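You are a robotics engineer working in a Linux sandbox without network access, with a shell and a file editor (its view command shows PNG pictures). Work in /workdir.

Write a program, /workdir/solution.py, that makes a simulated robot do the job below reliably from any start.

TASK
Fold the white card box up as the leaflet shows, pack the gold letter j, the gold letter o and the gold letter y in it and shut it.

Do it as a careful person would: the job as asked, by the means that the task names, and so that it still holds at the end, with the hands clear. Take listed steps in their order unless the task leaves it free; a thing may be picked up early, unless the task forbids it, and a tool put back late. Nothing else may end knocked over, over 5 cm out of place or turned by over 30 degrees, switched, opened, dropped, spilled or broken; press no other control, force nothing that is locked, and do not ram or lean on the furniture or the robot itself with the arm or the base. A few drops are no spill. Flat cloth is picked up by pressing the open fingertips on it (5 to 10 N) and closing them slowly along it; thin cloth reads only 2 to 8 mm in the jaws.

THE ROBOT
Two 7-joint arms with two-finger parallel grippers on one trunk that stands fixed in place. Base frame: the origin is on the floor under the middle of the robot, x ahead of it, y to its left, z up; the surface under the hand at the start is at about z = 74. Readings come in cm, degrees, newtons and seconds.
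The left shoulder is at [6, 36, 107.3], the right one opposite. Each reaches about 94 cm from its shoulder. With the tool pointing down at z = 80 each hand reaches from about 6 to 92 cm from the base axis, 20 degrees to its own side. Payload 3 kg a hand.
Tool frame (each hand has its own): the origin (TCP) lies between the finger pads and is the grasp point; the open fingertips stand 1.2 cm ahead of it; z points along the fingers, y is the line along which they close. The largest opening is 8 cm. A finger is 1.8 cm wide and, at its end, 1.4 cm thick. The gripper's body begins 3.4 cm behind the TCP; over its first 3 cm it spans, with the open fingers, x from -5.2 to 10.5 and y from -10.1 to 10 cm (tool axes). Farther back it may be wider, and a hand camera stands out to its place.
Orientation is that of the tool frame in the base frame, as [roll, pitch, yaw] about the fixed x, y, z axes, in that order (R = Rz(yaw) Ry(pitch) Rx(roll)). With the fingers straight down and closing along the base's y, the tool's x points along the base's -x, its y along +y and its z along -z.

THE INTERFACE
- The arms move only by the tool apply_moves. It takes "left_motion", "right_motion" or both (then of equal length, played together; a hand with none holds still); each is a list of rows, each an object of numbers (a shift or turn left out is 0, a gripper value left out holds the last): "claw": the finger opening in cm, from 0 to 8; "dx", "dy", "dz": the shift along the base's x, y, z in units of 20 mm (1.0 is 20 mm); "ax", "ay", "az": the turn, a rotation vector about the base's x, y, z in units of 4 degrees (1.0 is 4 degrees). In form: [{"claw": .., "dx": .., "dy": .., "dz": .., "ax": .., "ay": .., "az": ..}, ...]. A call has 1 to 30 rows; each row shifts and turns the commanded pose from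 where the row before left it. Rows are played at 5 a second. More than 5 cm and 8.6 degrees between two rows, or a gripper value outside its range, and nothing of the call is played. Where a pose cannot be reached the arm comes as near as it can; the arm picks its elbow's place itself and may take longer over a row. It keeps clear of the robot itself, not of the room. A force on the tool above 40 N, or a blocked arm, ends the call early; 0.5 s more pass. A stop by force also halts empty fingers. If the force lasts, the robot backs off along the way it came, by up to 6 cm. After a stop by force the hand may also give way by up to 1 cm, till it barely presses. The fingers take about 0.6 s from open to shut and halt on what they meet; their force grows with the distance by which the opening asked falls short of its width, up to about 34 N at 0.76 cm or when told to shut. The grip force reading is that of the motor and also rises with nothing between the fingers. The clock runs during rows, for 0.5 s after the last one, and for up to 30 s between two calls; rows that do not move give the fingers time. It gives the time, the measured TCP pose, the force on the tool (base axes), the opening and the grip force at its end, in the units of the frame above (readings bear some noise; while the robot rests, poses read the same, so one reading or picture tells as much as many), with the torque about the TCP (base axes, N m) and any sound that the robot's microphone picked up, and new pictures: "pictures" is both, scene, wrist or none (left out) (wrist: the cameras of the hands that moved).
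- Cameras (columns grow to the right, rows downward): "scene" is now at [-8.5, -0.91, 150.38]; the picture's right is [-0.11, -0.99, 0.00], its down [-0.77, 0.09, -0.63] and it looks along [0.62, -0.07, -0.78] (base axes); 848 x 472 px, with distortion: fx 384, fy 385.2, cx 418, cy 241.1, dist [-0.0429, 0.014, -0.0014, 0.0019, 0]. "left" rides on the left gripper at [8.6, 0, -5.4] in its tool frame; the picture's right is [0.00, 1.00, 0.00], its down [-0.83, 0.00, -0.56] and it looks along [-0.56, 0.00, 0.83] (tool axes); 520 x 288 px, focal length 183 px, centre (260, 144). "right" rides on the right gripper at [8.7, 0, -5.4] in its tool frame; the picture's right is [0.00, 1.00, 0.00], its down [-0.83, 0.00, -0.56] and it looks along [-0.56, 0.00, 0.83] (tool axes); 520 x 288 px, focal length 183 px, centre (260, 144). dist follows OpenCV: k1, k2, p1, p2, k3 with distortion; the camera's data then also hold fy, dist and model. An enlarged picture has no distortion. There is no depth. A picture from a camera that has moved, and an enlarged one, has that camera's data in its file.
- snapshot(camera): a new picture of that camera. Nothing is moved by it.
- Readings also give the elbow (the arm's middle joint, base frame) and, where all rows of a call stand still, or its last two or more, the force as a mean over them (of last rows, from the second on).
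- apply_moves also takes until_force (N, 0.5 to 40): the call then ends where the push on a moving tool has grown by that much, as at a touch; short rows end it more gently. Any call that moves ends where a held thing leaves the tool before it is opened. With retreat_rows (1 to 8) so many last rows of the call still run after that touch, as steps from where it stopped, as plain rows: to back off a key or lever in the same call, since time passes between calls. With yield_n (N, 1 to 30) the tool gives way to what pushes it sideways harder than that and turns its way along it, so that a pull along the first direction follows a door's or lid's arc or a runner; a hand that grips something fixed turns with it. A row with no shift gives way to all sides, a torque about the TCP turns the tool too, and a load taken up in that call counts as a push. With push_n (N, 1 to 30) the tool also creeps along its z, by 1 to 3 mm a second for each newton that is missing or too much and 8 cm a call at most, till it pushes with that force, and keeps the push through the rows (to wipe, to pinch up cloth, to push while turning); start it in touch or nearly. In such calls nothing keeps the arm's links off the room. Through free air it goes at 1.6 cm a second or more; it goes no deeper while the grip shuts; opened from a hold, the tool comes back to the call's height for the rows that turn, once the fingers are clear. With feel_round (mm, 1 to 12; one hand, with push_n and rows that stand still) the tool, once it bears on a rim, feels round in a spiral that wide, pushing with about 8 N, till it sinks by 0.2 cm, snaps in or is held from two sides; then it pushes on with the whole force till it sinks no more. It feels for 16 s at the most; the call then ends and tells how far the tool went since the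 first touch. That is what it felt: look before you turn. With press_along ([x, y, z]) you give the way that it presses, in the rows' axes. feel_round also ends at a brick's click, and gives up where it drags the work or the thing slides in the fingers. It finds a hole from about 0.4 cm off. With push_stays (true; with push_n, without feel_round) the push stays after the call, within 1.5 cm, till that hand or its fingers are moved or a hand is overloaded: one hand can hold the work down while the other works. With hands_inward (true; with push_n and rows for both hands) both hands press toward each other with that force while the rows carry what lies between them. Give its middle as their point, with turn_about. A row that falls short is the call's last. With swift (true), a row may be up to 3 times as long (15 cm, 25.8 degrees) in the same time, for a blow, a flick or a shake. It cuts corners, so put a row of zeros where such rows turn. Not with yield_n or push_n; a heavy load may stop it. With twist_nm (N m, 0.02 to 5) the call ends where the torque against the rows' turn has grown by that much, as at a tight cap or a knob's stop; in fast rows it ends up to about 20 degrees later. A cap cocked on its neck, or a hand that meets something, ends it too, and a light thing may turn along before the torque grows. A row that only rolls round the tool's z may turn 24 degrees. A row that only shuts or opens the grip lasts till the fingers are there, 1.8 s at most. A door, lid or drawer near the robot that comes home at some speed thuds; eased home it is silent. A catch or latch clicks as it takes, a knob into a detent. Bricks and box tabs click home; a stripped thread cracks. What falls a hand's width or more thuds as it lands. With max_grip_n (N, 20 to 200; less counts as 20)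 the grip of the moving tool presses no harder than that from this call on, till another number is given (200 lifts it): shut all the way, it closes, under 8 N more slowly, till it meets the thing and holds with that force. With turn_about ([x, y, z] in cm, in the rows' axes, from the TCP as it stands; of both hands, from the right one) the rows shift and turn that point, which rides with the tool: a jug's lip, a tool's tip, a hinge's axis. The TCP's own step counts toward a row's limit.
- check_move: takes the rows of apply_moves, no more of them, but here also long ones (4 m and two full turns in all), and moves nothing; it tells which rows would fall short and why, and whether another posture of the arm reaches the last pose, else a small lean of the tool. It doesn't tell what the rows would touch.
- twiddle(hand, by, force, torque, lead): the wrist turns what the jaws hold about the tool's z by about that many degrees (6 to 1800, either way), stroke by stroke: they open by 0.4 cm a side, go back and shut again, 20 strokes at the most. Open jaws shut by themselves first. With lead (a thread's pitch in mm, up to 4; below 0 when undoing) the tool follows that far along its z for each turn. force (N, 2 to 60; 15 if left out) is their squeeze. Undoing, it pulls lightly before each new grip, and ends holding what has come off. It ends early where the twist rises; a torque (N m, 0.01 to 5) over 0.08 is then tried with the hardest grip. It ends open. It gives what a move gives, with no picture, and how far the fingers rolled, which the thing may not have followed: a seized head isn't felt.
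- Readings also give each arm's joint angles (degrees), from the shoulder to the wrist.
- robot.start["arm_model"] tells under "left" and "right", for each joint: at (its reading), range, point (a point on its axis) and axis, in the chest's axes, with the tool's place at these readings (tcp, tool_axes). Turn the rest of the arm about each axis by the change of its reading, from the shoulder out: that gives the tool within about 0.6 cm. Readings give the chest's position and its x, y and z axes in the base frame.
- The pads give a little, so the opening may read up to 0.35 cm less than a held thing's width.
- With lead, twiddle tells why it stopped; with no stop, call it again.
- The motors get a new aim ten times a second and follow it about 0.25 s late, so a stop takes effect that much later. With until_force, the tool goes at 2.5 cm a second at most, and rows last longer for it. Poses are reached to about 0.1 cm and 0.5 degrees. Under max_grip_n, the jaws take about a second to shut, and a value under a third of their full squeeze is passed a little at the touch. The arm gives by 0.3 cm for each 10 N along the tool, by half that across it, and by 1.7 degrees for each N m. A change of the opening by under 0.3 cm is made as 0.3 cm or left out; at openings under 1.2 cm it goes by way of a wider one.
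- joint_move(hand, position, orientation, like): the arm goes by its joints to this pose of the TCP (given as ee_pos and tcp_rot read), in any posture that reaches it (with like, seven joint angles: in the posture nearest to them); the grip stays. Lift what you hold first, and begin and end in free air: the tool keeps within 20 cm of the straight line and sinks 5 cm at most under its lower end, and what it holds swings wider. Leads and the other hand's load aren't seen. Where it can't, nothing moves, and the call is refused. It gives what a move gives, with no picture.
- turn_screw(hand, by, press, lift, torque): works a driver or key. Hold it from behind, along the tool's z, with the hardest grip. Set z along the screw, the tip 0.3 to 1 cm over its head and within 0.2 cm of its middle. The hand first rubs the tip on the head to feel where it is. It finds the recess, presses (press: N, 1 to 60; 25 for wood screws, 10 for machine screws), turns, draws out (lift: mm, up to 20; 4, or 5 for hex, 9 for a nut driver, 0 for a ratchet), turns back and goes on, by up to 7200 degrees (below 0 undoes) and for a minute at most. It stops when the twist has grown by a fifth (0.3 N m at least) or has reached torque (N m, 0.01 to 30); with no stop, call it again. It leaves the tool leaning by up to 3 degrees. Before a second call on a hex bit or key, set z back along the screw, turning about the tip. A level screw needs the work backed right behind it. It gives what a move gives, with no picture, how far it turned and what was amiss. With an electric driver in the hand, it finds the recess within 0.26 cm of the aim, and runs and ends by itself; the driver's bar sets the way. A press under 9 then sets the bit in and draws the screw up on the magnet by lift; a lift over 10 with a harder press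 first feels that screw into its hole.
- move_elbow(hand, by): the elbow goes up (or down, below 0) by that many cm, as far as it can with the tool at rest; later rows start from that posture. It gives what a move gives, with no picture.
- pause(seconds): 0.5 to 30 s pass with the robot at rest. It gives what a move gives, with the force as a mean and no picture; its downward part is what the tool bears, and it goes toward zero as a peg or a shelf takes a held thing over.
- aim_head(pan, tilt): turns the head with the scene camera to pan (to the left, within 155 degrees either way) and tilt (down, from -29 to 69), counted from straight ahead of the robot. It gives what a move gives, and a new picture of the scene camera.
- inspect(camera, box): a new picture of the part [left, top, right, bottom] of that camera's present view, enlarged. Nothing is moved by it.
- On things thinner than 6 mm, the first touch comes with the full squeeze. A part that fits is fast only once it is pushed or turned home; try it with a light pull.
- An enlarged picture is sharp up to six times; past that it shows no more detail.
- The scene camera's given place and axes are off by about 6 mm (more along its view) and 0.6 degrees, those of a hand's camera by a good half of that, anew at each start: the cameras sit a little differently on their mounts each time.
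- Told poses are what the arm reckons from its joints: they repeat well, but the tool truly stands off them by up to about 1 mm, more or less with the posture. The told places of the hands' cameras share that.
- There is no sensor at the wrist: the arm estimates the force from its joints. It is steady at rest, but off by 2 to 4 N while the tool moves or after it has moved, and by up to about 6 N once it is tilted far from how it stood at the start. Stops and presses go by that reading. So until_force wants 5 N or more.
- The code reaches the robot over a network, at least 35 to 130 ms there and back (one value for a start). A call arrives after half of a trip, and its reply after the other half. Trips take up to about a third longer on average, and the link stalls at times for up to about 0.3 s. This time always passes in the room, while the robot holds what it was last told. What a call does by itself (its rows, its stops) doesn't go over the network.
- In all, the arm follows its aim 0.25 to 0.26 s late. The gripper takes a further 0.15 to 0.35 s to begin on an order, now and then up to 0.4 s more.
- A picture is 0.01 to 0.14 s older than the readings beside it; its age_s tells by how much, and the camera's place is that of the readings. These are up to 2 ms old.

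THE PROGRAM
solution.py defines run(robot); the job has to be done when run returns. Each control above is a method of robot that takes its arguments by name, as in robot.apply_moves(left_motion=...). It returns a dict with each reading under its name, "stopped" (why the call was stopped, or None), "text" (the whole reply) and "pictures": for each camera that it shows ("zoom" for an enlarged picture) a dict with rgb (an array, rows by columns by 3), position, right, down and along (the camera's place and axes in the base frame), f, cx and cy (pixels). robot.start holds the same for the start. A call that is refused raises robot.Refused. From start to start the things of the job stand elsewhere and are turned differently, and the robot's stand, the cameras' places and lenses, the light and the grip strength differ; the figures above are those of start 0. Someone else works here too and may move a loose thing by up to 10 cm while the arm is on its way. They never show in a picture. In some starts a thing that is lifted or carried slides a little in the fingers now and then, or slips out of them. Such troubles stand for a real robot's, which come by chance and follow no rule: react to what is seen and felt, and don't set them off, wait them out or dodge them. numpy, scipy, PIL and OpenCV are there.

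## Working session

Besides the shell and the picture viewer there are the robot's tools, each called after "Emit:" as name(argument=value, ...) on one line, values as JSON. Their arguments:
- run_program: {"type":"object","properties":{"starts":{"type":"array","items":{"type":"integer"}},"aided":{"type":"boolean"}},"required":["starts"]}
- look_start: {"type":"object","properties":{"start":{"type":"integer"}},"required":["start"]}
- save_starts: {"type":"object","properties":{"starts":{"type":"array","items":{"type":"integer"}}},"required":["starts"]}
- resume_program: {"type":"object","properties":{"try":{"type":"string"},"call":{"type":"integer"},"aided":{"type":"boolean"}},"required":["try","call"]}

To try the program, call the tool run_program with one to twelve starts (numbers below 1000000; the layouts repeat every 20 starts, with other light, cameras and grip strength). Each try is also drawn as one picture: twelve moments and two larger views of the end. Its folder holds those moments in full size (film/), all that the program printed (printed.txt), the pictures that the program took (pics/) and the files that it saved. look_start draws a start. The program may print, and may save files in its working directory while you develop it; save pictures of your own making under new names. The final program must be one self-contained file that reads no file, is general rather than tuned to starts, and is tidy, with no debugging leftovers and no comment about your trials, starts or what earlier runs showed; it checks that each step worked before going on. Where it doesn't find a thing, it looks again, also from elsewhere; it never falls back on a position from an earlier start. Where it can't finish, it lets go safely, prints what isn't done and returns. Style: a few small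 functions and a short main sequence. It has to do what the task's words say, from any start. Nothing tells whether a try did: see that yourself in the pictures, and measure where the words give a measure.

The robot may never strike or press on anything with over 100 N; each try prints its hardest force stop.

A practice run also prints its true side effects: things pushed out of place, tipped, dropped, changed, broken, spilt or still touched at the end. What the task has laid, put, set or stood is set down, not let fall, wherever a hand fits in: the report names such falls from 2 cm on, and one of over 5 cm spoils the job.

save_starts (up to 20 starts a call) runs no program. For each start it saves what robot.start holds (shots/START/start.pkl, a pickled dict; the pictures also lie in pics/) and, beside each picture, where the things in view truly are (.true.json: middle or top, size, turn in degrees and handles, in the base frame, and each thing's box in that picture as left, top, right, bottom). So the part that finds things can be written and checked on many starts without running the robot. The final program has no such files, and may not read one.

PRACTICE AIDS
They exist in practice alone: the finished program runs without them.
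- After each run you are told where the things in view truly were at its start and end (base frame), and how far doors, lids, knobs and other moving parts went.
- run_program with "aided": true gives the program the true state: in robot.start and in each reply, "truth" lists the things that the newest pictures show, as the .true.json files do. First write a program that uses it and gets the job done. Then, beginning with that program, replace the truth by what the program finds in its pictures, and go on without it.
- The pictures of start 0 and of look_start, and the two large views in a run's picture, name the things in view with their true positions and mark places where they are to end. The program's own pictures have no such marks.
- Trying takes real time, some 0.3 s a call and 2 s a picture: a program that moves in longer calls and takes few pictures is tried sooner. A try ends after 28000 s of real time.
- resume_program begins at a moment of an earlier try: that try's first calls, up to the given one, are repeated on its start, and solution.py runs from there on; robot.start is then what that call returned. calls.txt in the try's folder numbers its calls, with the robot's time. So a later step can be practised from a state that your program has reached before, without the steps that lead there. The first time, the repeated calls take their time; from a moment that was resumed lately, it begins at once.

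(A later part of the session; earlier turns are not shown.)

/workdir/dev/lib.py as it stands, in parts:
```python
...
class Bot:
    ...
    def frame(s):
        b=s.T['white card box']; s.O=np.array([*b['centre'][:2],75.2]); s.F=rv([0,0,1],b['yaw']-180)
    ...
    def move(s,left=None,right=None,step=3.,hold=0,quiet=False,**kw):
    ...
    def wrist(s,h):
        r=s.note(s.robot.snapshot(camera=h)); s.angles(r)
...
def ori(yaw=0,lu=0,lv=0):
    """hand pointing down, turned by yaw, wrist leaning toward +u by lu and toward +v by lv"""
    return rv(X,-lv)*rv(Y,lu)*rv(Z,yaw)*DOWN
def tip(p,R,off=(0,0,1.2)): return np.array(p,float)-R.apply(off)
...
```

```bash
cd /workdir; echo ------; cat dev/lib.py; echo ------; cat dev/mk.sh; cat dev/mont.py; ls; ls runs
```

```text
------
import numpy as np, cv2, json
from scipy.spatial.transform import Rotation as Rot, Slerp
np.set_printoptions(suppress=True, precision=2, linewidth=200)
def rv(axis, deg):
    a=np.asarray(axis,float); return Rot.from_rotvec(a/np.linalg.norm(a)*np.radians(deg))
DOWN=Rot.from_euler('xyz',[180,0,180],degrees=True)
class Bot:
    def __init__(s,robot):
        s.robot=robot; s.r=robot.start; s.T={}; s.note(s.r)
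        s.cmd={h:s.meas(h) for h in('left','right')}
        s.O=np.zeros(3); s.F=Rot.identity(); s.n=0
    def note(s,r):
        if 'left_ee_pos' in r: s.r=r
        for t in r.get('truth') or []: s.T[t['name'].replace('white card box ','')]=t
        return r
    def meas(s,h): return np.array(s.r[h+'_ee_pos']),Rot.from_euler('xyz',s.r[h+'_tcp_rot'],degrees=True)
    def frame(s):
        b=s.T['white card box']; s.O=np.array([*b['centre'][:2],75.2]); s.F=rv([0,0,1],b['yaw']-180)
    def W(s,p,R): return s.O+s.F.apply(p), s.F*R
    def B(s,h):
        p,R=s.meas(h); return s.F.inv().apply(p-s.O), s.F.inv()*R
    def force(s,h): return s.F.inv().apply(s.r[h+'_contact_force'])
    def rows(s,h,way,step,n=None):
        p0,R0=s.cmd[h]; segs=[]
        for w in way:
            p,R=s.W(w[0],w[1]); d=p-p0; a=(R*R0.inv()).as_rotvec(degrees=True)
            segs.append((d,a,w[2] if len(w)>2 else None,max(1,int(np.ceil(max(np.linalg.norm(d)/step,np.linalg.norm(a)/8.4))))));p0,R0=p,R
        return segs
    def move(s,left=None,right=None,step=3.,hold=0,quiet=False,**kw):
        ways={h:(w if isinstance(w,list) else [w]) for h,w in(('left',left),('right',right)) if w is not None}
        segs={h:s.rows(h,w,step) for h,w in ways.items()}
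        m=max(len(v) for v in segs.values()); rows={h:[] for h in ways}
        for i in range(m):
            n=max(v[i][3] for v in segs.values() if i<len(v))
            for h,v in segs.items():
                if i>=len(v): rows[h]+=[{'dx':0.}]*n; continue
                d,a,c,_=v[i]; row=dict(zip(('dx','dy','dz','ax','ay','az'),map(float,[*(d/n/2),*(a/n/4)])))
                if c is not None: row['claw']=float(c)
                rows[h]+=[row]*n
        for h in rows: rows[h]+=[{'dx':0.}]*hold
        N=len(next(iter(rows.values())))
        for i in range(0,N,30):
            k=dict(kw)
            if i+30<N: k.pop('pictures',None)
            r=s.note(s.robot.apply_moves(**{h+'_motion':v[i:i+30] for h,v in rows.items()},**k))
            if r['stopped']: break
        for h,w in ways.items():
            s.cmd[h]=s.meas(h) if (r['stopped'] or 'push_n' in kw) else s.W(*w[-1][:2])
            if np.linalg.norm(s.cmd[h][0]-s.meas(h)[0])>.3 and np.linalg.norm(s.force(h))<5.5: print('   SHORT',h,s.B(h)[0]-w[-1][0]); s.cmd[h]=s.meas(h)
            if not quiet:
                p,R=s.B(h); e=np.degrees((R*w[-1][1].inv()).magnitude())
                print(f"[{r['clock']:.0f}] {h} at {p} err {p-np.array(w[-1][0])} {e:.1f}deg F {s.force(h)} gap {r[h+'_finger_gap']}")
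        extra=[l for l in r['text'].split('\n') if not l.startswith(('left_','right_','clock','chest','head','left joints allow','right joints allow','stopped in row'))]
        if (r['stopped'] and 'as much as was asked' not in r['stopped']) or extra: print('   STOP',(r['stopped'] or '')[:70],[e[:260] for e in extra])
        return r
    def zoom(s,p,half=20,cam='scene'):
        c=s.cam if cam=='scene' else s.note(s.robot.snapshot(camera=cam))['pictures'][cam]
        d=s.O+s.F.apply(p)-c['position']; z=d@c['along']; x=d@c['right']/z*c['f']+c['cx']; y=d@c['down']/z*c['f']+c['cy']; w=half/z*c['f']
        H,Wd=c['rgb'].shape[:2]
        return s.note(s.robot.inspect(camera=cam,box=[int(max(0,x-w)),int(max(0,y-w*.56)),int(min(Wd,x+w)),int(min(H,y+w*.56))]))['pictures']['zoom']
    @property
    def cam(s):
        if not hasattr(s,'_cam'):
            s._cam=(s.robot.start.get('pictures') or {}).get('scene') or s.note(s.robot.snapshot(camera='scene'))['pictures']['scene']
        return s._cam
    def angles(s,r=None):
        L=(r or {}).get('truth') or list(s.T.values())
        print('   ',' '.join(f"{''.join(w[0] for w in t['name'][15:].split()) if t['name'][15:]!='lid' else 'lid'}={t['now']:.0f}" for t in sorted(L,key=lambda t:t['name']) if abs(t.get('now',0))>.7),[(t['centre'],t['yaw'],t['tilt']) for t in L if t['name']=='white card box'])
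    def look(s,half=30,at=(0,-3,0)):
        s.T={k:v for k,v in s.T.items() if 'now' not in v}
        s.zoom(np.array(at,float),half); s.angles()
    def wrist(s,h):
        r=s.note(s.robot.snapshot(camera=h)); s.angles(r)
X,Y,Z=np.eye(3)
def ori(yaw=0,lu=0,lv=0):
    """hand pointing down, turned by yaw, wrist leaning toward +u by lu and toward +v by lv"""
    return rv(X,-lv)*rv(Y,lu)*rv(Z,yaw)*DOWN
def tip(p,R,off=(0,0,1.2)): return np.array(p,float)-R.apply(off)
import re
BOXES=[(68,-19.8,6),(62.8,-24.3,4),(67.6,-10,0),(56.5,-12,-3),(43,-17.3,0),(47,-5.7,-6),(57.3,-2,-1)]
def check(b,L,R,verbose=False):
    rows={}
    n=max(len(L),len(R))
    for h,way in(('left',L),('right',R)):
        way=list(way)+[way[-1]]*(n-len(way)); rows[h+'_motion']=[]
        for d,a,c,_ in b.rows(h,way,99):
            row=dict(zip(('dx','dy','dz','ax','ay','az'),map(float,[*(d/2),*(a/4)])))
            if c is not None: row['claw']=float(c)
            rows[h+'_motion'].append(row)
    r=b.robot.check_move(**rows)
    if verbose: print({k:v for k,v in r.items() if k!='truth'})
    return r['text']
------
#!/bin/bash
cat /workdir/dev/lib.py - > /workdir/solution.py
import sys,cv2,numpy as np,glob
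# mont.py run cols scale [first last | list]
run=sorted(glob.glob(f'/workdir/runs/{sys.argv[1]}*'))[0]; cols=int(sys.argv[2]); sc=float(sys.argv[3])
fs=[f for f in sorted(glob.glob(run+'/pics/*.png')) if '000_' not in f.split('/')[-1]]
if len(sys.argv)>4:
    sel=sys.argv[4]
    if sel=='film': fs=sorted(glob.glob(run+'/film/*.png'))
    elif sel[0].isalpha(): fs=[f for f in fs if sel in f.split('/')[-1]]
    else:
        ids=[]
        for t in sel.split(','):
            a=t.split('-'); ids+=list(range(int(a[0]),int(a[-1])+1))
        fs=[f for f in fs if int(f.split('/')[-1][:3]) in ids]
W,H=int(848*sc),int(475*sc); ims=[]
for f in fs:
    im=cv2.imread(f); k=min(W/im.shape[1],H/im.shape[0]); im=cv2.resize(im,None,fx=k,fy=k,interpolation=cv2.INTER_AREA)[:H,:W]
    o=np.zeros((H,W,3),'u1'); o[:im.shape[0],:im.shape[1]]=im; cv2.putText(o,f.split('/')[-1][:-4],(3,14),0,.45,(0,255,255),1); ims.append(o)
ims+=[np.zeros((H,W,3),'u1')]*(-len(ims)%cols)
cv2.imwrite('/tmp/m.png',np.vstack([np.hstack(ims[i:i+cols]) for i in range(0,len(ims),cols)])); print(len(fs))
dev
pics
runs
shots
solution.py
start0
002_start6
003_start0
004_start0
005_start0
006_start0
007_start0
008_start0
009_start0
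010_start0
011_start0
012_start0
013_start0
014_start0
015_start0
016_start0
017_start0
```

View /workdir/start0/pics/000_scene.png

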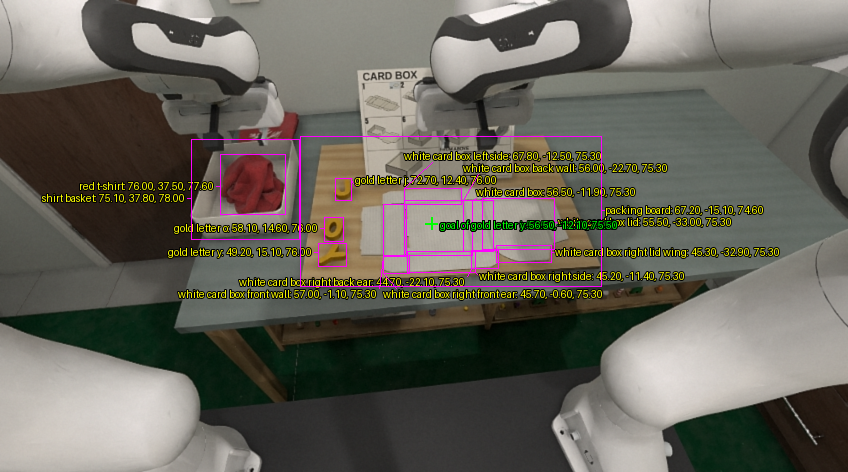

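```bash
cd /workdir; ls runs/011_start0 runs/014_start0; sed -n '/^def run/,$p' runs/011_start0/solution.py 2>/dev/null; cat runs/011_start0/printed.txt; cat runs/011_start0/calls.txt | cut -c1-200; python3 -c "
import json
for t in json.load(open('shots/0/pics/000_scene.true.json')): print(t)
" | cut -c1-400
```

```text
runs/011_start0:
calls.txt
film
film.png
pics
printed.txt
solution.py

runs/014_start0:
calls.txt
film
film.png
pics
printed.txt
solution.py
def run(robot):
    b=Bot(robot); b.frame()
    RL=ori(0,8,0); RR=ori(90,0,0)
    P=lambda u,z,R=RR:(tip([u,0,z],R,(0,-5.35,1.2)),R,8)
    b.move(left=([5,0,10],RL,8),right=P(-14.4,8),quiet=True)
    b.move(left=([5,0,2.2],RL,8),right=P(-14.4,1),quiet=True)
    b.move(left=([5,0,0],RL),until_force=8,step=.3,quiet=True)
    b.move(left=b.B('left'),push_n=25,push_stays=True,hold=5,quiet=True)
    RR=ori(90,-1.5,0)
    b.move(right=P(-14.4,.06,RR),hold=2,step=.2)
    b.move(right=P(-13.3,.06,RR),hold=2,step=.15)
    for a in (5,10,20,30,45):
        t=np.radians(a)
        b.move(right=P(-8.65-4.65*np.cos(t),.06+4.65*np.sin(t),RR),step=.2,hold=2)
        b.wrist('left')
    b.move(right=P(-16,3,RR),hold=2,step=.3)
    b.wrist('left')
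    robot.pause(seconds=10)
    b.wrist('left')
   STOP stopped in row 5 (left hand): the force on the tool changed by as much []
[10] right at [-19.88  -0.04   1.15] err [-0.1  -0.04  0.03] 0.1deg F [-1.35  0.93  0.8 ] gap 8.0
[13] right at [-19.01  -0.04   1.18] err [-0.33 -0.04  0.06] 0.1deg F [-11.35   0.61   4.6 ] gap 7.87
[15] right at [-18.99  -0.09   1.42] err [-0.33 -0.09 -0.1 ] 0.5deg F [-8.62  2.05  0.4 ] gap 7.88
    bw=0 fw=0 iw=-0 lbe=0 lfe=0 ls=0 rbe=0 rfe=-0 rs=2 wt=-0 [([56.7, -12.1, 75.3], 177.0, 0)]
[16] right at [-18.9   -0.1    1.78] err [-0.29 -0.1  -0.15] 0.5deg F [-8.93  0.33  0.7 ] gap 7.88
    bw=0 fw=0 iw=-0 lbe=0 lfe=0 ls=0 rbe=0 rfe=-0 rs=6 wt=-0 [([56.8, -12.1, 75.3], 177.0, 0)]
[18] right at [-18.76  -0.09   2.54] err [-0.36 -0.09 -0.17] 0.7deg F [-10.87   1.13  -1.1 ] gap 7.87
    bw=0 fw=0 iw=-0 lbe=0 lfe=0 ls=0 rbe=0 rfe=-0 rs=14 wt=-0 [([56.8, -12.1, 75.3], 177.0, 0)]
[20] right at [-18.47  -0.07   3.32] err [-0.42 -0.07 -0.12] 0.6deg F [-10.86   0.93   0.9 ] gap 7.85
    bw=0 fw=0 iw=-0 lbe=0 lfe=0 ls=0 rbe=0 rfe=-0 rs=23 wt=-0 [([56.8, -12.1, 75.3], 177.0, 0)]
[23] right at [-17.66  -0.1    4.51] err [-0.34 -0.1   0.1 ] 0.1deg F [-12.79  -0.47   3.8 ] gap 7.83
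    bw=0 fw=0 iw=-0 lbe=0 lfe=0 ls=0 rbe=0 rfe=-0 rs=39 wt=-0 [([56.8, -12.1, 75.3], 177.0, 0)]
[27] right at [-21.37   0.03   4.17] err [0.01 0.03 0.11] 0.2deg F [-1.7   1.91  0.2 ] gap 8.0
    bw=0 fw=0 iw=-0 lbe=0 lfe=0 ls=0 rbe=0 rfe=-0 rs=16 wt=-0 [([56.8, -12.1, 75.3], 177.0, 0)]
    bw=0 fw=0 iw=-0 lbe=0 lfe=0 ls=0 rbe=0 rfe=-0 rs=16 wt=-0 [([56.8, -12.1, 75.3], 177.0, 0)]
1 3.8 s apply_moves
2 4.9 s apply_moves
3 6.5 s apply_moves
4 8.3 s apply_moves
5 10.5 s apply_moves
6 13.1 s apply_moves
7 14.6 s apply_moves
8 14.7 s snapshot
9 16.3 s apply_moves
10 16.3 s snapshot
11 18.3 s apply_moves
12 18.4 s snapshot
13 20.4 s apply_moves
14 20.4 s snapshot
15 22.8 s apply_moves
16 22.9 s snapshot
17 26.7 s apply_moves
18 26.7 s snapshot
19 37.3 s pause
20 37.4 s snapshot
time_s
things
```

```bash
cd /workdir; python3 -c "
import json
for t in json.load(open('shots/0/pics/000_scene.true.json'))['things']: print(t)
" | cut -c1-420; for r in 012 013 014 015 016; do echo == $r; sed -n '/^def run/,$p' runs/${r}_start0/solution.py; done; ls runs/*/pics | head -80
```

```text
{'name': 'white card box', 'centre': [56.5, -11.9, 75.3], 'size': [17.3, 16.3, 0.3], 'yaw': 177.0, 'tilt': 0, 'foot_top_z': [75.2, 75.5], 'box': [404, 200, 472, 255]}
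{'name': 'gold letter j', 'centre': [72.7, 12.4, 76.0], 'size': [4.5, 6.6, 1.6], 'yaw': -86.0, 'tilt': 0, 'foot_top_z': [75.2, 76.8], 'box': [335, 178, 351, 200]}
{'name': 'white card box inside', 'top': [56.5, -12.1, 75.5], 'size': [14.6, 12.6], 'yaw': 177.0}
{'name': 'gold letter o', 'centre': [58.1, 14.6, 76.0], 'size': [4.8, 6.5, 1.6], 'yaw': -97.0, 'tilt': 0, 'foot_top_z': [75.2, 76.8], 'box': [324, 217, 343, 241]}
{'name': 'gold letter y', 'centre': [49.2, 15.1, 76.0], 'size': [4.8, 6.6, 1.6], 'yaw': -148.0, 'tilt': 0, 'foot_top_z': [75.2, 76.8], 'box': [318, 243, 346, 266]}
{'name': 'white card box right side', 'centre': [45.2, -11.4, 75.3], 'moves': 'turns', 'axis': [0.05, 1.0, 0.0], 'pivot': [47.9, -11.5, 75.3], 'now': -0.0, 'shut_open': [90.0, 0.0], 'box': [407, 251, 475, 272]}
{'name': 'white card box right back ear', 'centre': [44.7, -22.1, 75.3], 'handles': [[45.0, -24.4, 75.3]], 'moves': 'turns', 'axis': [-1.0, 0.05, 0.0], 'pivot': [44.8, -19.2, 75.3], 'now': 0.0, 'shut_open': [90.0, 0.0], 'box': [471, 250, 498, 268]}
{'name': 'white card box back wall', 'centre': [56.0, -22.7, 75.3], 'moves': 'turns', 'axis': [-1.0, 0.05, 0.0], 'pivot': [56.1, -20.1, 75.3], 'now': -0.0, 'shut_open': [90.0, 0.0], 'box': [463, 200, 493, 251]}
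{'name': 'red t-shirt', 'centre': [76.0, 37.5, 77.6], 'corners': [[64.2, 32.8, 75.2], [72.5, 27.6, 74.6], [86.0, 44.6, 74.8], [81.1, 47.7, 74.8]], 'top_z': 85.5, 'own_corners': [[75.6, 45.4, 74.5], [76.4, 38.2, 74.5], [66.2, 32.6, 74.5], [83.7, 43.0, 74.5]], 'lies_open': 0.2, 'neck': [73.7, 29.1, 74.9], 'box': [220, 154, 285, 214]}
{'name': 'shirt basket', 'centre': [75.1, 37.8, 78.0], 'size': [30.0, 23.0, 8.0], 'yaw': -180.0, 'tilt': 0, 'foot_top_z': [74.0, 82.0], 'box': [191, 139, 299, 239]}
{'name': 'white card box right front ear', 'centre': [45.7, -0.6, 75.3], 'handles': [[46.3, 1.6, 75.3]], 'moves': 'turns', 'axis': [1.0, -0.05, 0.0], 'pivot': [45.5, -3.6, 75.3], 'now': -0.0, 'shut_open': [90.0, 0.0], 'box': [383, 255, 409, 273]}
{'name': 'white card box right lid wing', 'centre': [45.3, -32.9, 75.3], 'handles': [[43.5, -34.0, 75.3]], 'moves': 'turns', 'axis': [0.05, 1.0, 0.0], 'pivot': [47.3, -32.6, 75.3], 'now': 0.0, 'shut_open': [90.0, 0.0], 'box': [496, 245, 551, 262]}
{'name': 'white card box front wall', 'centre': [57.0, -1.1, 75.3], 'moves': 'turns', 'axis': [1.0, -0.05, 0.0], 'pivot': [56.9, -3.8, 75.3], 'now': -0.0, 'shut_open': [90.0, 0.0], 'box': [383, 204, 406, 256]}
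{'name': 'white card box lid', 'centre': [55.5, -33.0, 75.3], 'moves': 'turns', 'axis': [-1.0, 0.05, 0.0], 'pivot': [55.9, -25.4, 75.3], 'now': 0.0, 'shut_open': [90.0, 0.0], 'box': [482, 198, 554, 249]}
{'name': 'white card box left side', 'centre': [67.8, -12.5, 75.3], 'moves': 'turns', 'axis': [-0.05, -1.0, 0.0], 'pivot': [65.2, -12.3, 75.3], 'now': -0.0, 'shut_open': [90.0, 0.0], 'box': [404, 188, 461, 204]}
{'name': 'packing board', 'centre': [67.2, -15.1, 74.6], 'size': [72.0, 52.0, 1.2], 'yaw': -93.0, 'tilt': 0, 'foot_top_z': [74.0, 75.2], 'box': [300, 136, 601, 286]}
== 012
def run(robot):
    b=Bot(robot); b.O=np.array([56.8,-12.1,75.2]); b.F=rv(Z,-3)
    RR=ori(0,-25,0)
    def P(a,r=4.6,off=.15):
        t=np.radians(a)
        return (tip([-8.65-r*np.cos(t)-off*np.sin(t),-1,.15+r*np.sin(t)-off*np.cos(t)],RR,(-.8,0,1.1)),RR,0)
    b.move(right=([-19,-1,8],RR,0),quiet=True)
    b.move(right=([-17,-1,2.5],RR,0),quiet=True)
    a0=12
    for a1 in (60,90,110,130,150):
        b.move(right=[P(a) for a in np.arange(a0,a1+1,(a1-a0)/8)],step=.5,hold=2)
        b.wrist('left')
        a0=max(a1-55,20)
        b.move(right=[P(a) for a in np.linspace(a1,a0,6)],step=.5,hold=2)
        b.wrist('left')
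== 013
def run(robot):
    b=Bot(robot); b.O=np.array([56.8,-12.2,75.2]); b.F=rv(Z,-3)
    b.move(right=([-17,-4,9],ori(0,-25,0),0),left=([5,0,8],ori(0,8,0)),quiet=True)
    RL=ori(-90,0,10)
    b.move(left=([1,17,10],RL,8),quiet=True)
    b.move(left=([1,17,2.3],RL,8),quiet=True)
    b.move(left=([1,17,0],RL),until_force=8,step=.3,quiet=True)
    b.move(left=b.B('left'),push_n=25,push_stays=True,hold=5,quiet=True)
    RR=ori(0,-10,-10)
    def P(a,r=4.6,off=.15):
        t=np.radians(a)
        return (tip([-8.65-r*np.cos(t)-off*np.sin(t),-4,.15+r*np.sin(t)-off*np.cos(t)],RR,(-.8*np.sin(t),0,1.3)),RR,0)
    b.move(right=P(55),quiet=True)
    a0=55
    for a1 in (140,155,170,178):
        b.move(right=[P(a) for a in np.linspace(a0,a1,9)],step=.5,hold=2)
        b.wrist('right')
        a0=60
        b.move(right=[P(a) for a in np.linspace(a1,a0,9)],step=.7,hold=2,quiet=True)
        b.wrist('right')
== 014
def run(robot):
    b=Bot(robot); b.O=np.array([57.4,-12.3,75.2]); b.F=rv(Z,-1)
    RR=ori(0,-10,-10)
    def P(a,r=4.6,off=.15):
        t=np.radians(a)
        return (tip([-8.65-r*np.cos(t)-off*np.sin(t),-4,.15+r*np.sin(t)-off*np.cos(t)],RR,(-.8*np.sin(t),0,1.3)),RR,0)
    a0=60
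    for a1,w in ((145,0),(145,0),(145,10),(145,30),(145,0),(145,0)):
        b.move(right=[P(a) for a in np.linspace(a0,a1,9)],step=1.5,hold=1)
        if w: b.note(robot.pause(seconds=w)); print(b.force('right'))
        b.wrist('right')
        b.move(right=[P(a) for a in np.linspace(a1,a0,9)],step=1.5,hold=2,quiet=True)
        b.wrist('right')
    robot.pause(seconds=30);b.wrist('right')
== 015
def run(robot):
    b=Bot(robot); b.frame()
    RR=ori(90); RL=ori(-90)
    b.move(left=([0,30,20],RL),right=([0,-2,10],RR,8),quiet=True)
    b.move(right=([0,-2,2.3],RR,8),quiet=True)
    b.move(right=([0,-2,0],RR),until_force=8,step=.3)
    z=b.B('right')[0][2]
    for dz in (.25,.7):
      for v in (-5,-2):
        b.move(right=([0,v,z-dz],RR),step=.3); b.wrist('right')
    b.move(right=([0,-2,5],RR),quiet=True)
    b.move(right=([0,-20,5],RR),left=([0,5,5],RL,8),quiet=True)
    b.move(right=([0,-20,z-.3],RR),left=([0,5,z-.8],RL),step=.5)
    for v in (-22,-20):
        b.move(right=([0,v,z-.3],RR),step=.3); b.wrist('right')
    b.move(right=([0,-20,5],RR),left=([0,5,5],RL,8),quiet=True)
    b.wrist('right')
== 016
def run(robot):
    b=Bot(robot); b.frame()
    b.move(left=([0,40,25],DOWN),quiet=True)
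    b.move(right=([3,-20,8],DOWN,0),quiet=True)
    out=[]
    for lu,lv in ((0,0),(-8,0),(-16,0),(-26,0),(8,0),(16,0),(30,0),(45,0),(0,-8),(0,-16),(0,16)):
        R=ori(0,lu,lv)
        b.move(right=(tip([0,-20,1.6],R),R,0),quiet=True)
        b.move(right=(tip([0,-20,-1],R),R,0),until_force=6,step=.1,quiet=True)
        p,R1=b.B('right'); t,s=np.radians([lu,lv])
        print(lu,lv,round(p[2]-.3,2),'sharp',round(1.2*np.cos(t)*np.cos(s)+.9*abs(np.sin(t))+1.35*abs(np.sin(s)),2),b.force('right'))
        b.move(right=(tip([0,-20,2],R),R,0),quiet=True)
runs/002_start6/pics:
000_left.json
000_left.png
000_right.json
000_right.png
000_scene.json
000_scene.png
001_scene.json
001_scene.png
002_zoom.json
002_zoom.png
003_zoom.json
003_zoom.png
004_zoom.json
004_zoom.png
005_zoom.json
005_zoom.png
006_zoom.json
006_zoom.png
007_zoom.json
007_zoom.png
008_zoom.json
008_zoom.png
009_zoom.json
009_zoom.png
010_zoom.json
010_zoom.png

runs/003_start0/pics:
000_left.json
000_left.png
000_right.json
000_right.png
000_scene.json
000_scene.png
003_zoom.json
003_zoom.png
004_zoom.json
004_zoom.png
007_zoom.json
007_zoom.png
008_zoom.json
008_zoom.png
010_zoom.json
010_zoom.png
011_zoom.json
011_zoom.png

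runs/004_start0/pics:
000_left.json
000_left.png
000_right.json
000_right.png
000_scene.json
000_scene.png
003_zoom.json
003_zoom.png
005_zoom.json
005_zoom.png
007_zoom.json
007_zoom.png
008_zoom.json
008_zoom.png
011_zoom.json
011_zoom.png
012_zoom.json
012_zoom.png

runs/005_start0/pics:
000_left.json
000_left.png
000_right.json
000_right.png
000_scene.json
000_scene.png
010_zoom.json
010_zoom.png
012_zoom.json
012_zoom.png
015_zoom.json
```

```bash
cd /workdir; python3 dev/mont.py 002 3 0.7 zoom
```

```text
9
```

View /tmp/m.png

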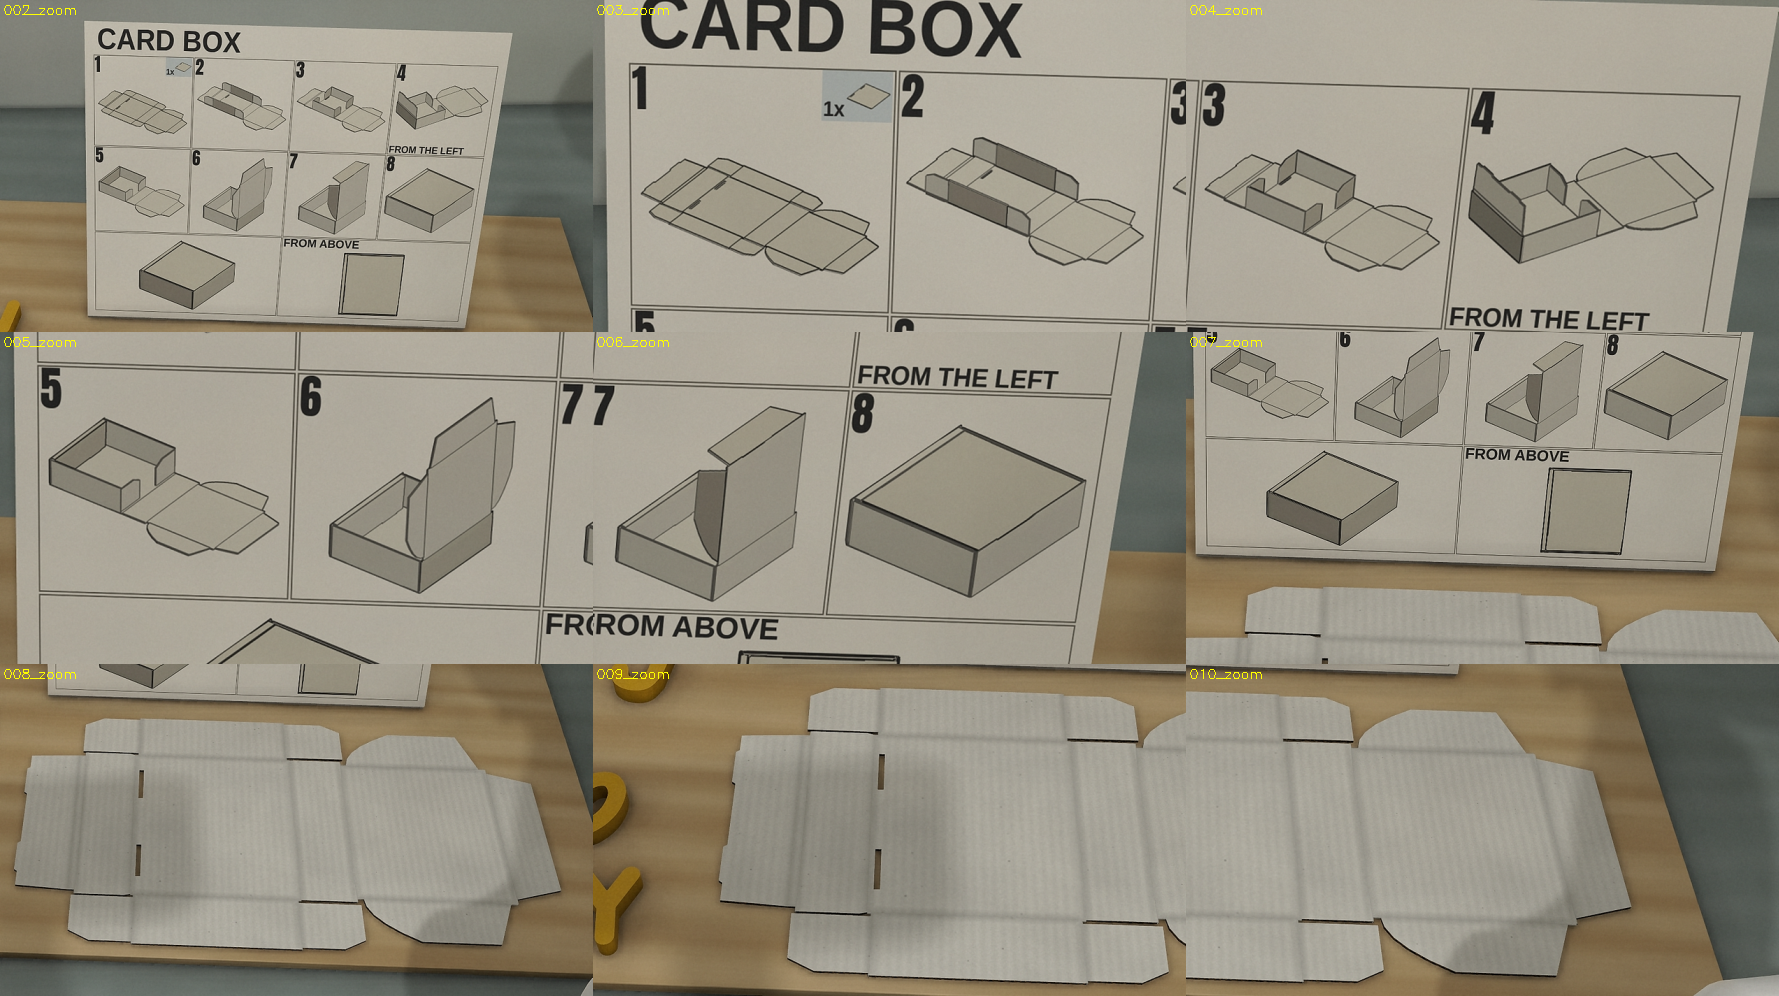

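```bash
cd /workdir; cat > dev/st_sides.py <<'E'
def sides(b,dbg=True):
    G=5
    def P(s,u,z,lean):
        R=ori(0,s*lean,0)
        return (tip([s*u,0,z],R,(s*.9,0,1.2)),R,G)
    def both(L,**k): return b.move(left=[P(-1,u,z,ln) for u,z,ln,lf in L],right=[P(1,u,z,lf) for u,z,ln,lf in L],**k)
    both([(14.5,9,-3,-6),(14.5,1,-3,-6)],quiet=True)
    both([(14.5,.06,-3,-6)],step=.3,hold=1)
    both([(13.6,.06,-3,-6)],step=.2,hold=2)
    for A in ((3,6,10),(15,20,25,30)):
        both([(8.65+4.95*np.cos(t),.06+4.95*np.sin(t),-3,-6) for t in np.radians(A)],step=.25,hold=2)
        if dbg: b.wrist('right')
    both([(12,3,-3,-6),(11,3.5,0,0),(9,4,8,8)],step=.5,hold=2)
    if dbg: b.wrist('right')
    r=4.6
    arc=lambda a,ln,lf:(8.65+r*np.cos(np.radians(a))+.15*np.sin(np.radians(a)),.15+r*np.sin(np.radians(a))-.15*np.cos(np.radians(a)),ln,lf)
    both([arc(100,14,12),arc(110,20,16),arc(120,26,20),arc(130,30,22),arc(141,32,24)],step=.5,hold=10)
    if dbg: b.wrist('right')
    both([arc(120,26,20),(9,6.5,10,10),(11,9,0,0)],step=1,quiet=True)
    if dbg: b.wrist('right')
E
cat dev/st_sides.py - <<'E' | dev/mk.sh
def run(robot):
    b=Bot(robot); b.frame()
    sides(b)
E
```

```text
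(no output)
```

Emit:
run_program(starts=[0], aided=true)

```text
start 0: the program ran to its end; ended at 26 s after 13 calls; force stops 0; side effects: none; picture: runs/018_start0/film.png
truly, at the start (base frame, cm): white card box middle [56.5, -11.9, 75.3], turned 177.0 degrees; gold letter j middle [72.7, 12.4, 76.0], turned -86.0 degrees; white card box inside top [56.5, -12.1, 75.5], turned 177.0 degrees; gold letter o middle [58.1, 14.6, 76.0], turned -97.0 degrees; gold letter y middle [49.2, 15.1, 76.0], turned -148.0 degrees; white card box right side middle [45.2, -11.4, 75.3], turned to -0.0 degrees (shut 90.0, open 0.0); white card box right back ear middle [44.7, -22.1, 75.3], turned to 0.0 degrees (shut 90.0, open 0.0); white card box back wall middle [56.0, -22.7, 75.3], turned to -0.0 degrees (shut 90.0, open 0.0); red t-shirt middle [76.0, 37.5, 77.6], its own corners (two of the hem, then the upper outer ends) [[75.6, 45.4, 74.5], [76.4, 38.2, 74.5], [66.2, 32.6, 74.5], [83.7, 43.0, 74.5]], the middle of its top edge [73.7, 29.1, 74.9], 20% lying open; shirt basket middle [75.1, 37.8, 78.0], turned -180.0 degrees; white card box right front ear middle [45.7, -0.6, 75.3], turned to -0.0 degrees (shut 90.0, open 0.0); white card box right lid wing middle [45.3, -32.9, 75.3], turned to 0.0 degrees (shut 90.0, open 0.0); white card box front wall middle [57.0, -1.1, 75.3], turned to -0.0 degrees (shut 90.0, open 0.0); white card box lid middle [55.5, -33.0, 75.3], turned to 0.0 degrees (shut 90.0, open 0.0); white card box left side middle [67.8, -12.5, 75.3], turned to -0.0 degrees (shut 90.0, open 0.0); packing board middle [67.2, -15.1, 74.6], turned -93.0 degrees
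truly, at the end (base frame, cm): white card box middle [56.4, -11.9, 75.4], turned 177.0 degrees; gold letter j middle [72.7, 12.4, 76.0], turned -86.0 degrees; white card box inside top [56.3, -12.1, 75.5], turned 177.0 degrees; gold letter o middle [58.1, 14.6, 76.0], turned -97.0 degrees; gold letter y middle [49.2, 15.1, 76.0], turned -148.0 degrees; white card box right side middle [45.1, -11.3, 75.4], turned to 1.2 degrees (shut 90.0, open 0.0); white card box left side middle [67.7, -12.6, 75.4], turned to 1.2 degrees (shut 90.0, open 0.0); packing board middle [67.2, -15.1, 74.6], turned -93.0 degrees; box leaflet middle [82.8, -15.9, 88.5], turned -93.0 degrees; white card box right front ear middle [45.7, -0.6, 75.4], turned to 0.1 degrees (shut 90.0, open 0.0); white card box left front ear middle [68.2, -1.8, 75.4], turned to -0.0 degrees (shut 90.0, open 0.0); white card box left back ear middle [67.0, -23.3, 75.4], turned to -0.0 degrees (shut 90.0, open 0.0); white card box back wall middle [55.7, -22.8, 75.4], turned to -0.1 degrees (shut 90.0, open 0.0); white card box front wall middle [57.0, -1.1, 75.4], turned to 0.1 degrees (shut 90.0, open 0.0); white card box wall top middle [57.1, 1.8, 75.4], turned to 0.0 degrees (shut 90.0, open 0.0); white card box inner wall middle [57.3, 4.8, 75.4], turned to 0.0 degrees (shut 90.0, open 0.0)
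truly, parts that move: white card box right side turns from 90 (shut) to 0 (open) degrees: -0 at the start, -0 to 1.2 on the way, 1.2 at the end; white card box right back ear turns from 90 (shut) to 0 (open) degrees: 0 at the start, 0 to 0 on the way, 0 at the end; white card box back wall turns from 90 (shut) to 0 (open) degrees: -0 at the start, -1.2 to -0 on the way, -0.1 at the end; white card box right front ear turns from 90 (shut) to 0 (open) degrees: -0 at the start, -0 to 0.1 on the way, 0.1 at the end; white card box right lid wing turns from 90 (shut) to 0 (open) degrees: 0 at the start, 0 to 0 on the way, 0 at the end; white card box front wall turns from 90 (shut) to 0 (open) degrees: -0 at the start, -0 to 0.1 on the way, 0.1 at the end; white card box lid turns from 90 (shut) to 0 (open) degrees: 0 at the start, 0 to 0 on the way, 0 at the end; white card box left side turns from 90 (shut) to 0 (open) degrees: -0 at the start, -0 to 1.4 on the way, 1.2 at the end
[6] left at [-15.36  -0.04   1.39] err [-0.02 -0.04  0.08] 0.2deg F [-2.38 -0.53  0.4 ] gap 5.0
[6] right at [15.33 -0.06  1.44] err [ 0.06 -0.06  0.09] 0.1deg F [-0.84  0.66  2.  ] gap 5.0
[8] left at [-14.71  -0.06   1.42] err [-0.27 -0.06  0.11] 0.4deg F [-9.32  0.11  0.5 ] gap 5.0
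[8] right at [14.77 -0.13  1.58] err [ 0.4  -0.13  0.23] 0.5deg F [ 7.32 -0.12  0.  ] gap 5.0
[10] left at [-14.76  -0.01   2.09] err [-0.4  -0.01 -0.08] 0.6deg F [-11.33   0.31  -1.3 ] gap 5.0
[10] right at [14.72 -0.12  2.38] err [ 0.42 -0.12  0.17] 0.5deg F [8.79 0.46 0.3 ] gap 5.0
    bw=-1 ls=1 rs=1 [([56.5, -11.9, 76.1], 177.0, 1)]
   SHORT left [-0.14 -0.04 -0.29]
[15] left at [-13.92  -0.04   3.49] err [-0.14 -0.04 -0.29] 0.2deg F [-0.57 -0.53 -1.3 ] gap 5.0
[15] right at [13.77 -0.01  3.9 ] err [ 0.06 -0.01  0.08] 0.1deg F [-0.76  1.16  0.2 ] gap 5.0
    ls=1 rs=1 [([56.4, -11.9, 75.4], 177.0, 0)]
   SHORT left [-3.86 -0.02 -1.57]
[17] left at [-13.92  -0.02   3.49] err [-3.86 -0.02 -1.57] 11.2deg F [-0.8   0.06 -1.8 ] gap 5.0
   SHORT right [ 3.43 -0.08 -1.01]
[17] right at [13.49 -0.08  4.05] err [ 3.43 -0.08 -1.01] 14.0deg F [-1.36  1.13 -0.8 ] gap 5.0
   STOP  ['left hand out of reach, approached as far as the arm can: row 1 (row 1: the arm would meet the other arm; short by 0.4 cm and 0.0 degrees)']
    ls=1 rs=1 [([56.4, -11.9, 75.4], 177.0, 0)]
[23] left at [-6.6  -0.01  3.74] err [-0.03 -0.01  0.04] 0.1deg F [-1.4  -1.98  0.3 ] gap 5.0
[23] right at [6.42 0.04 3.89] err [-0.06  0.04 -0.  ] 0.2deg F [-2.19  1.59  2.5 ] gap 5.0
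    ls=1 rs=1 [([56.4, -11.9, 75.4], 177.0, 0)]
   SHORT left [ 0.3  -0.06 -0.36]
   STOP  ['left hand out of reach, approached as far as the arm can: row 10 (row 10: the arm would meet the other arm; short by 0.5 cm and 2.0 degrees)']
    ls=1 rs=1 [([56.4, -11.9, 75.4], 177.0, 0)]
```

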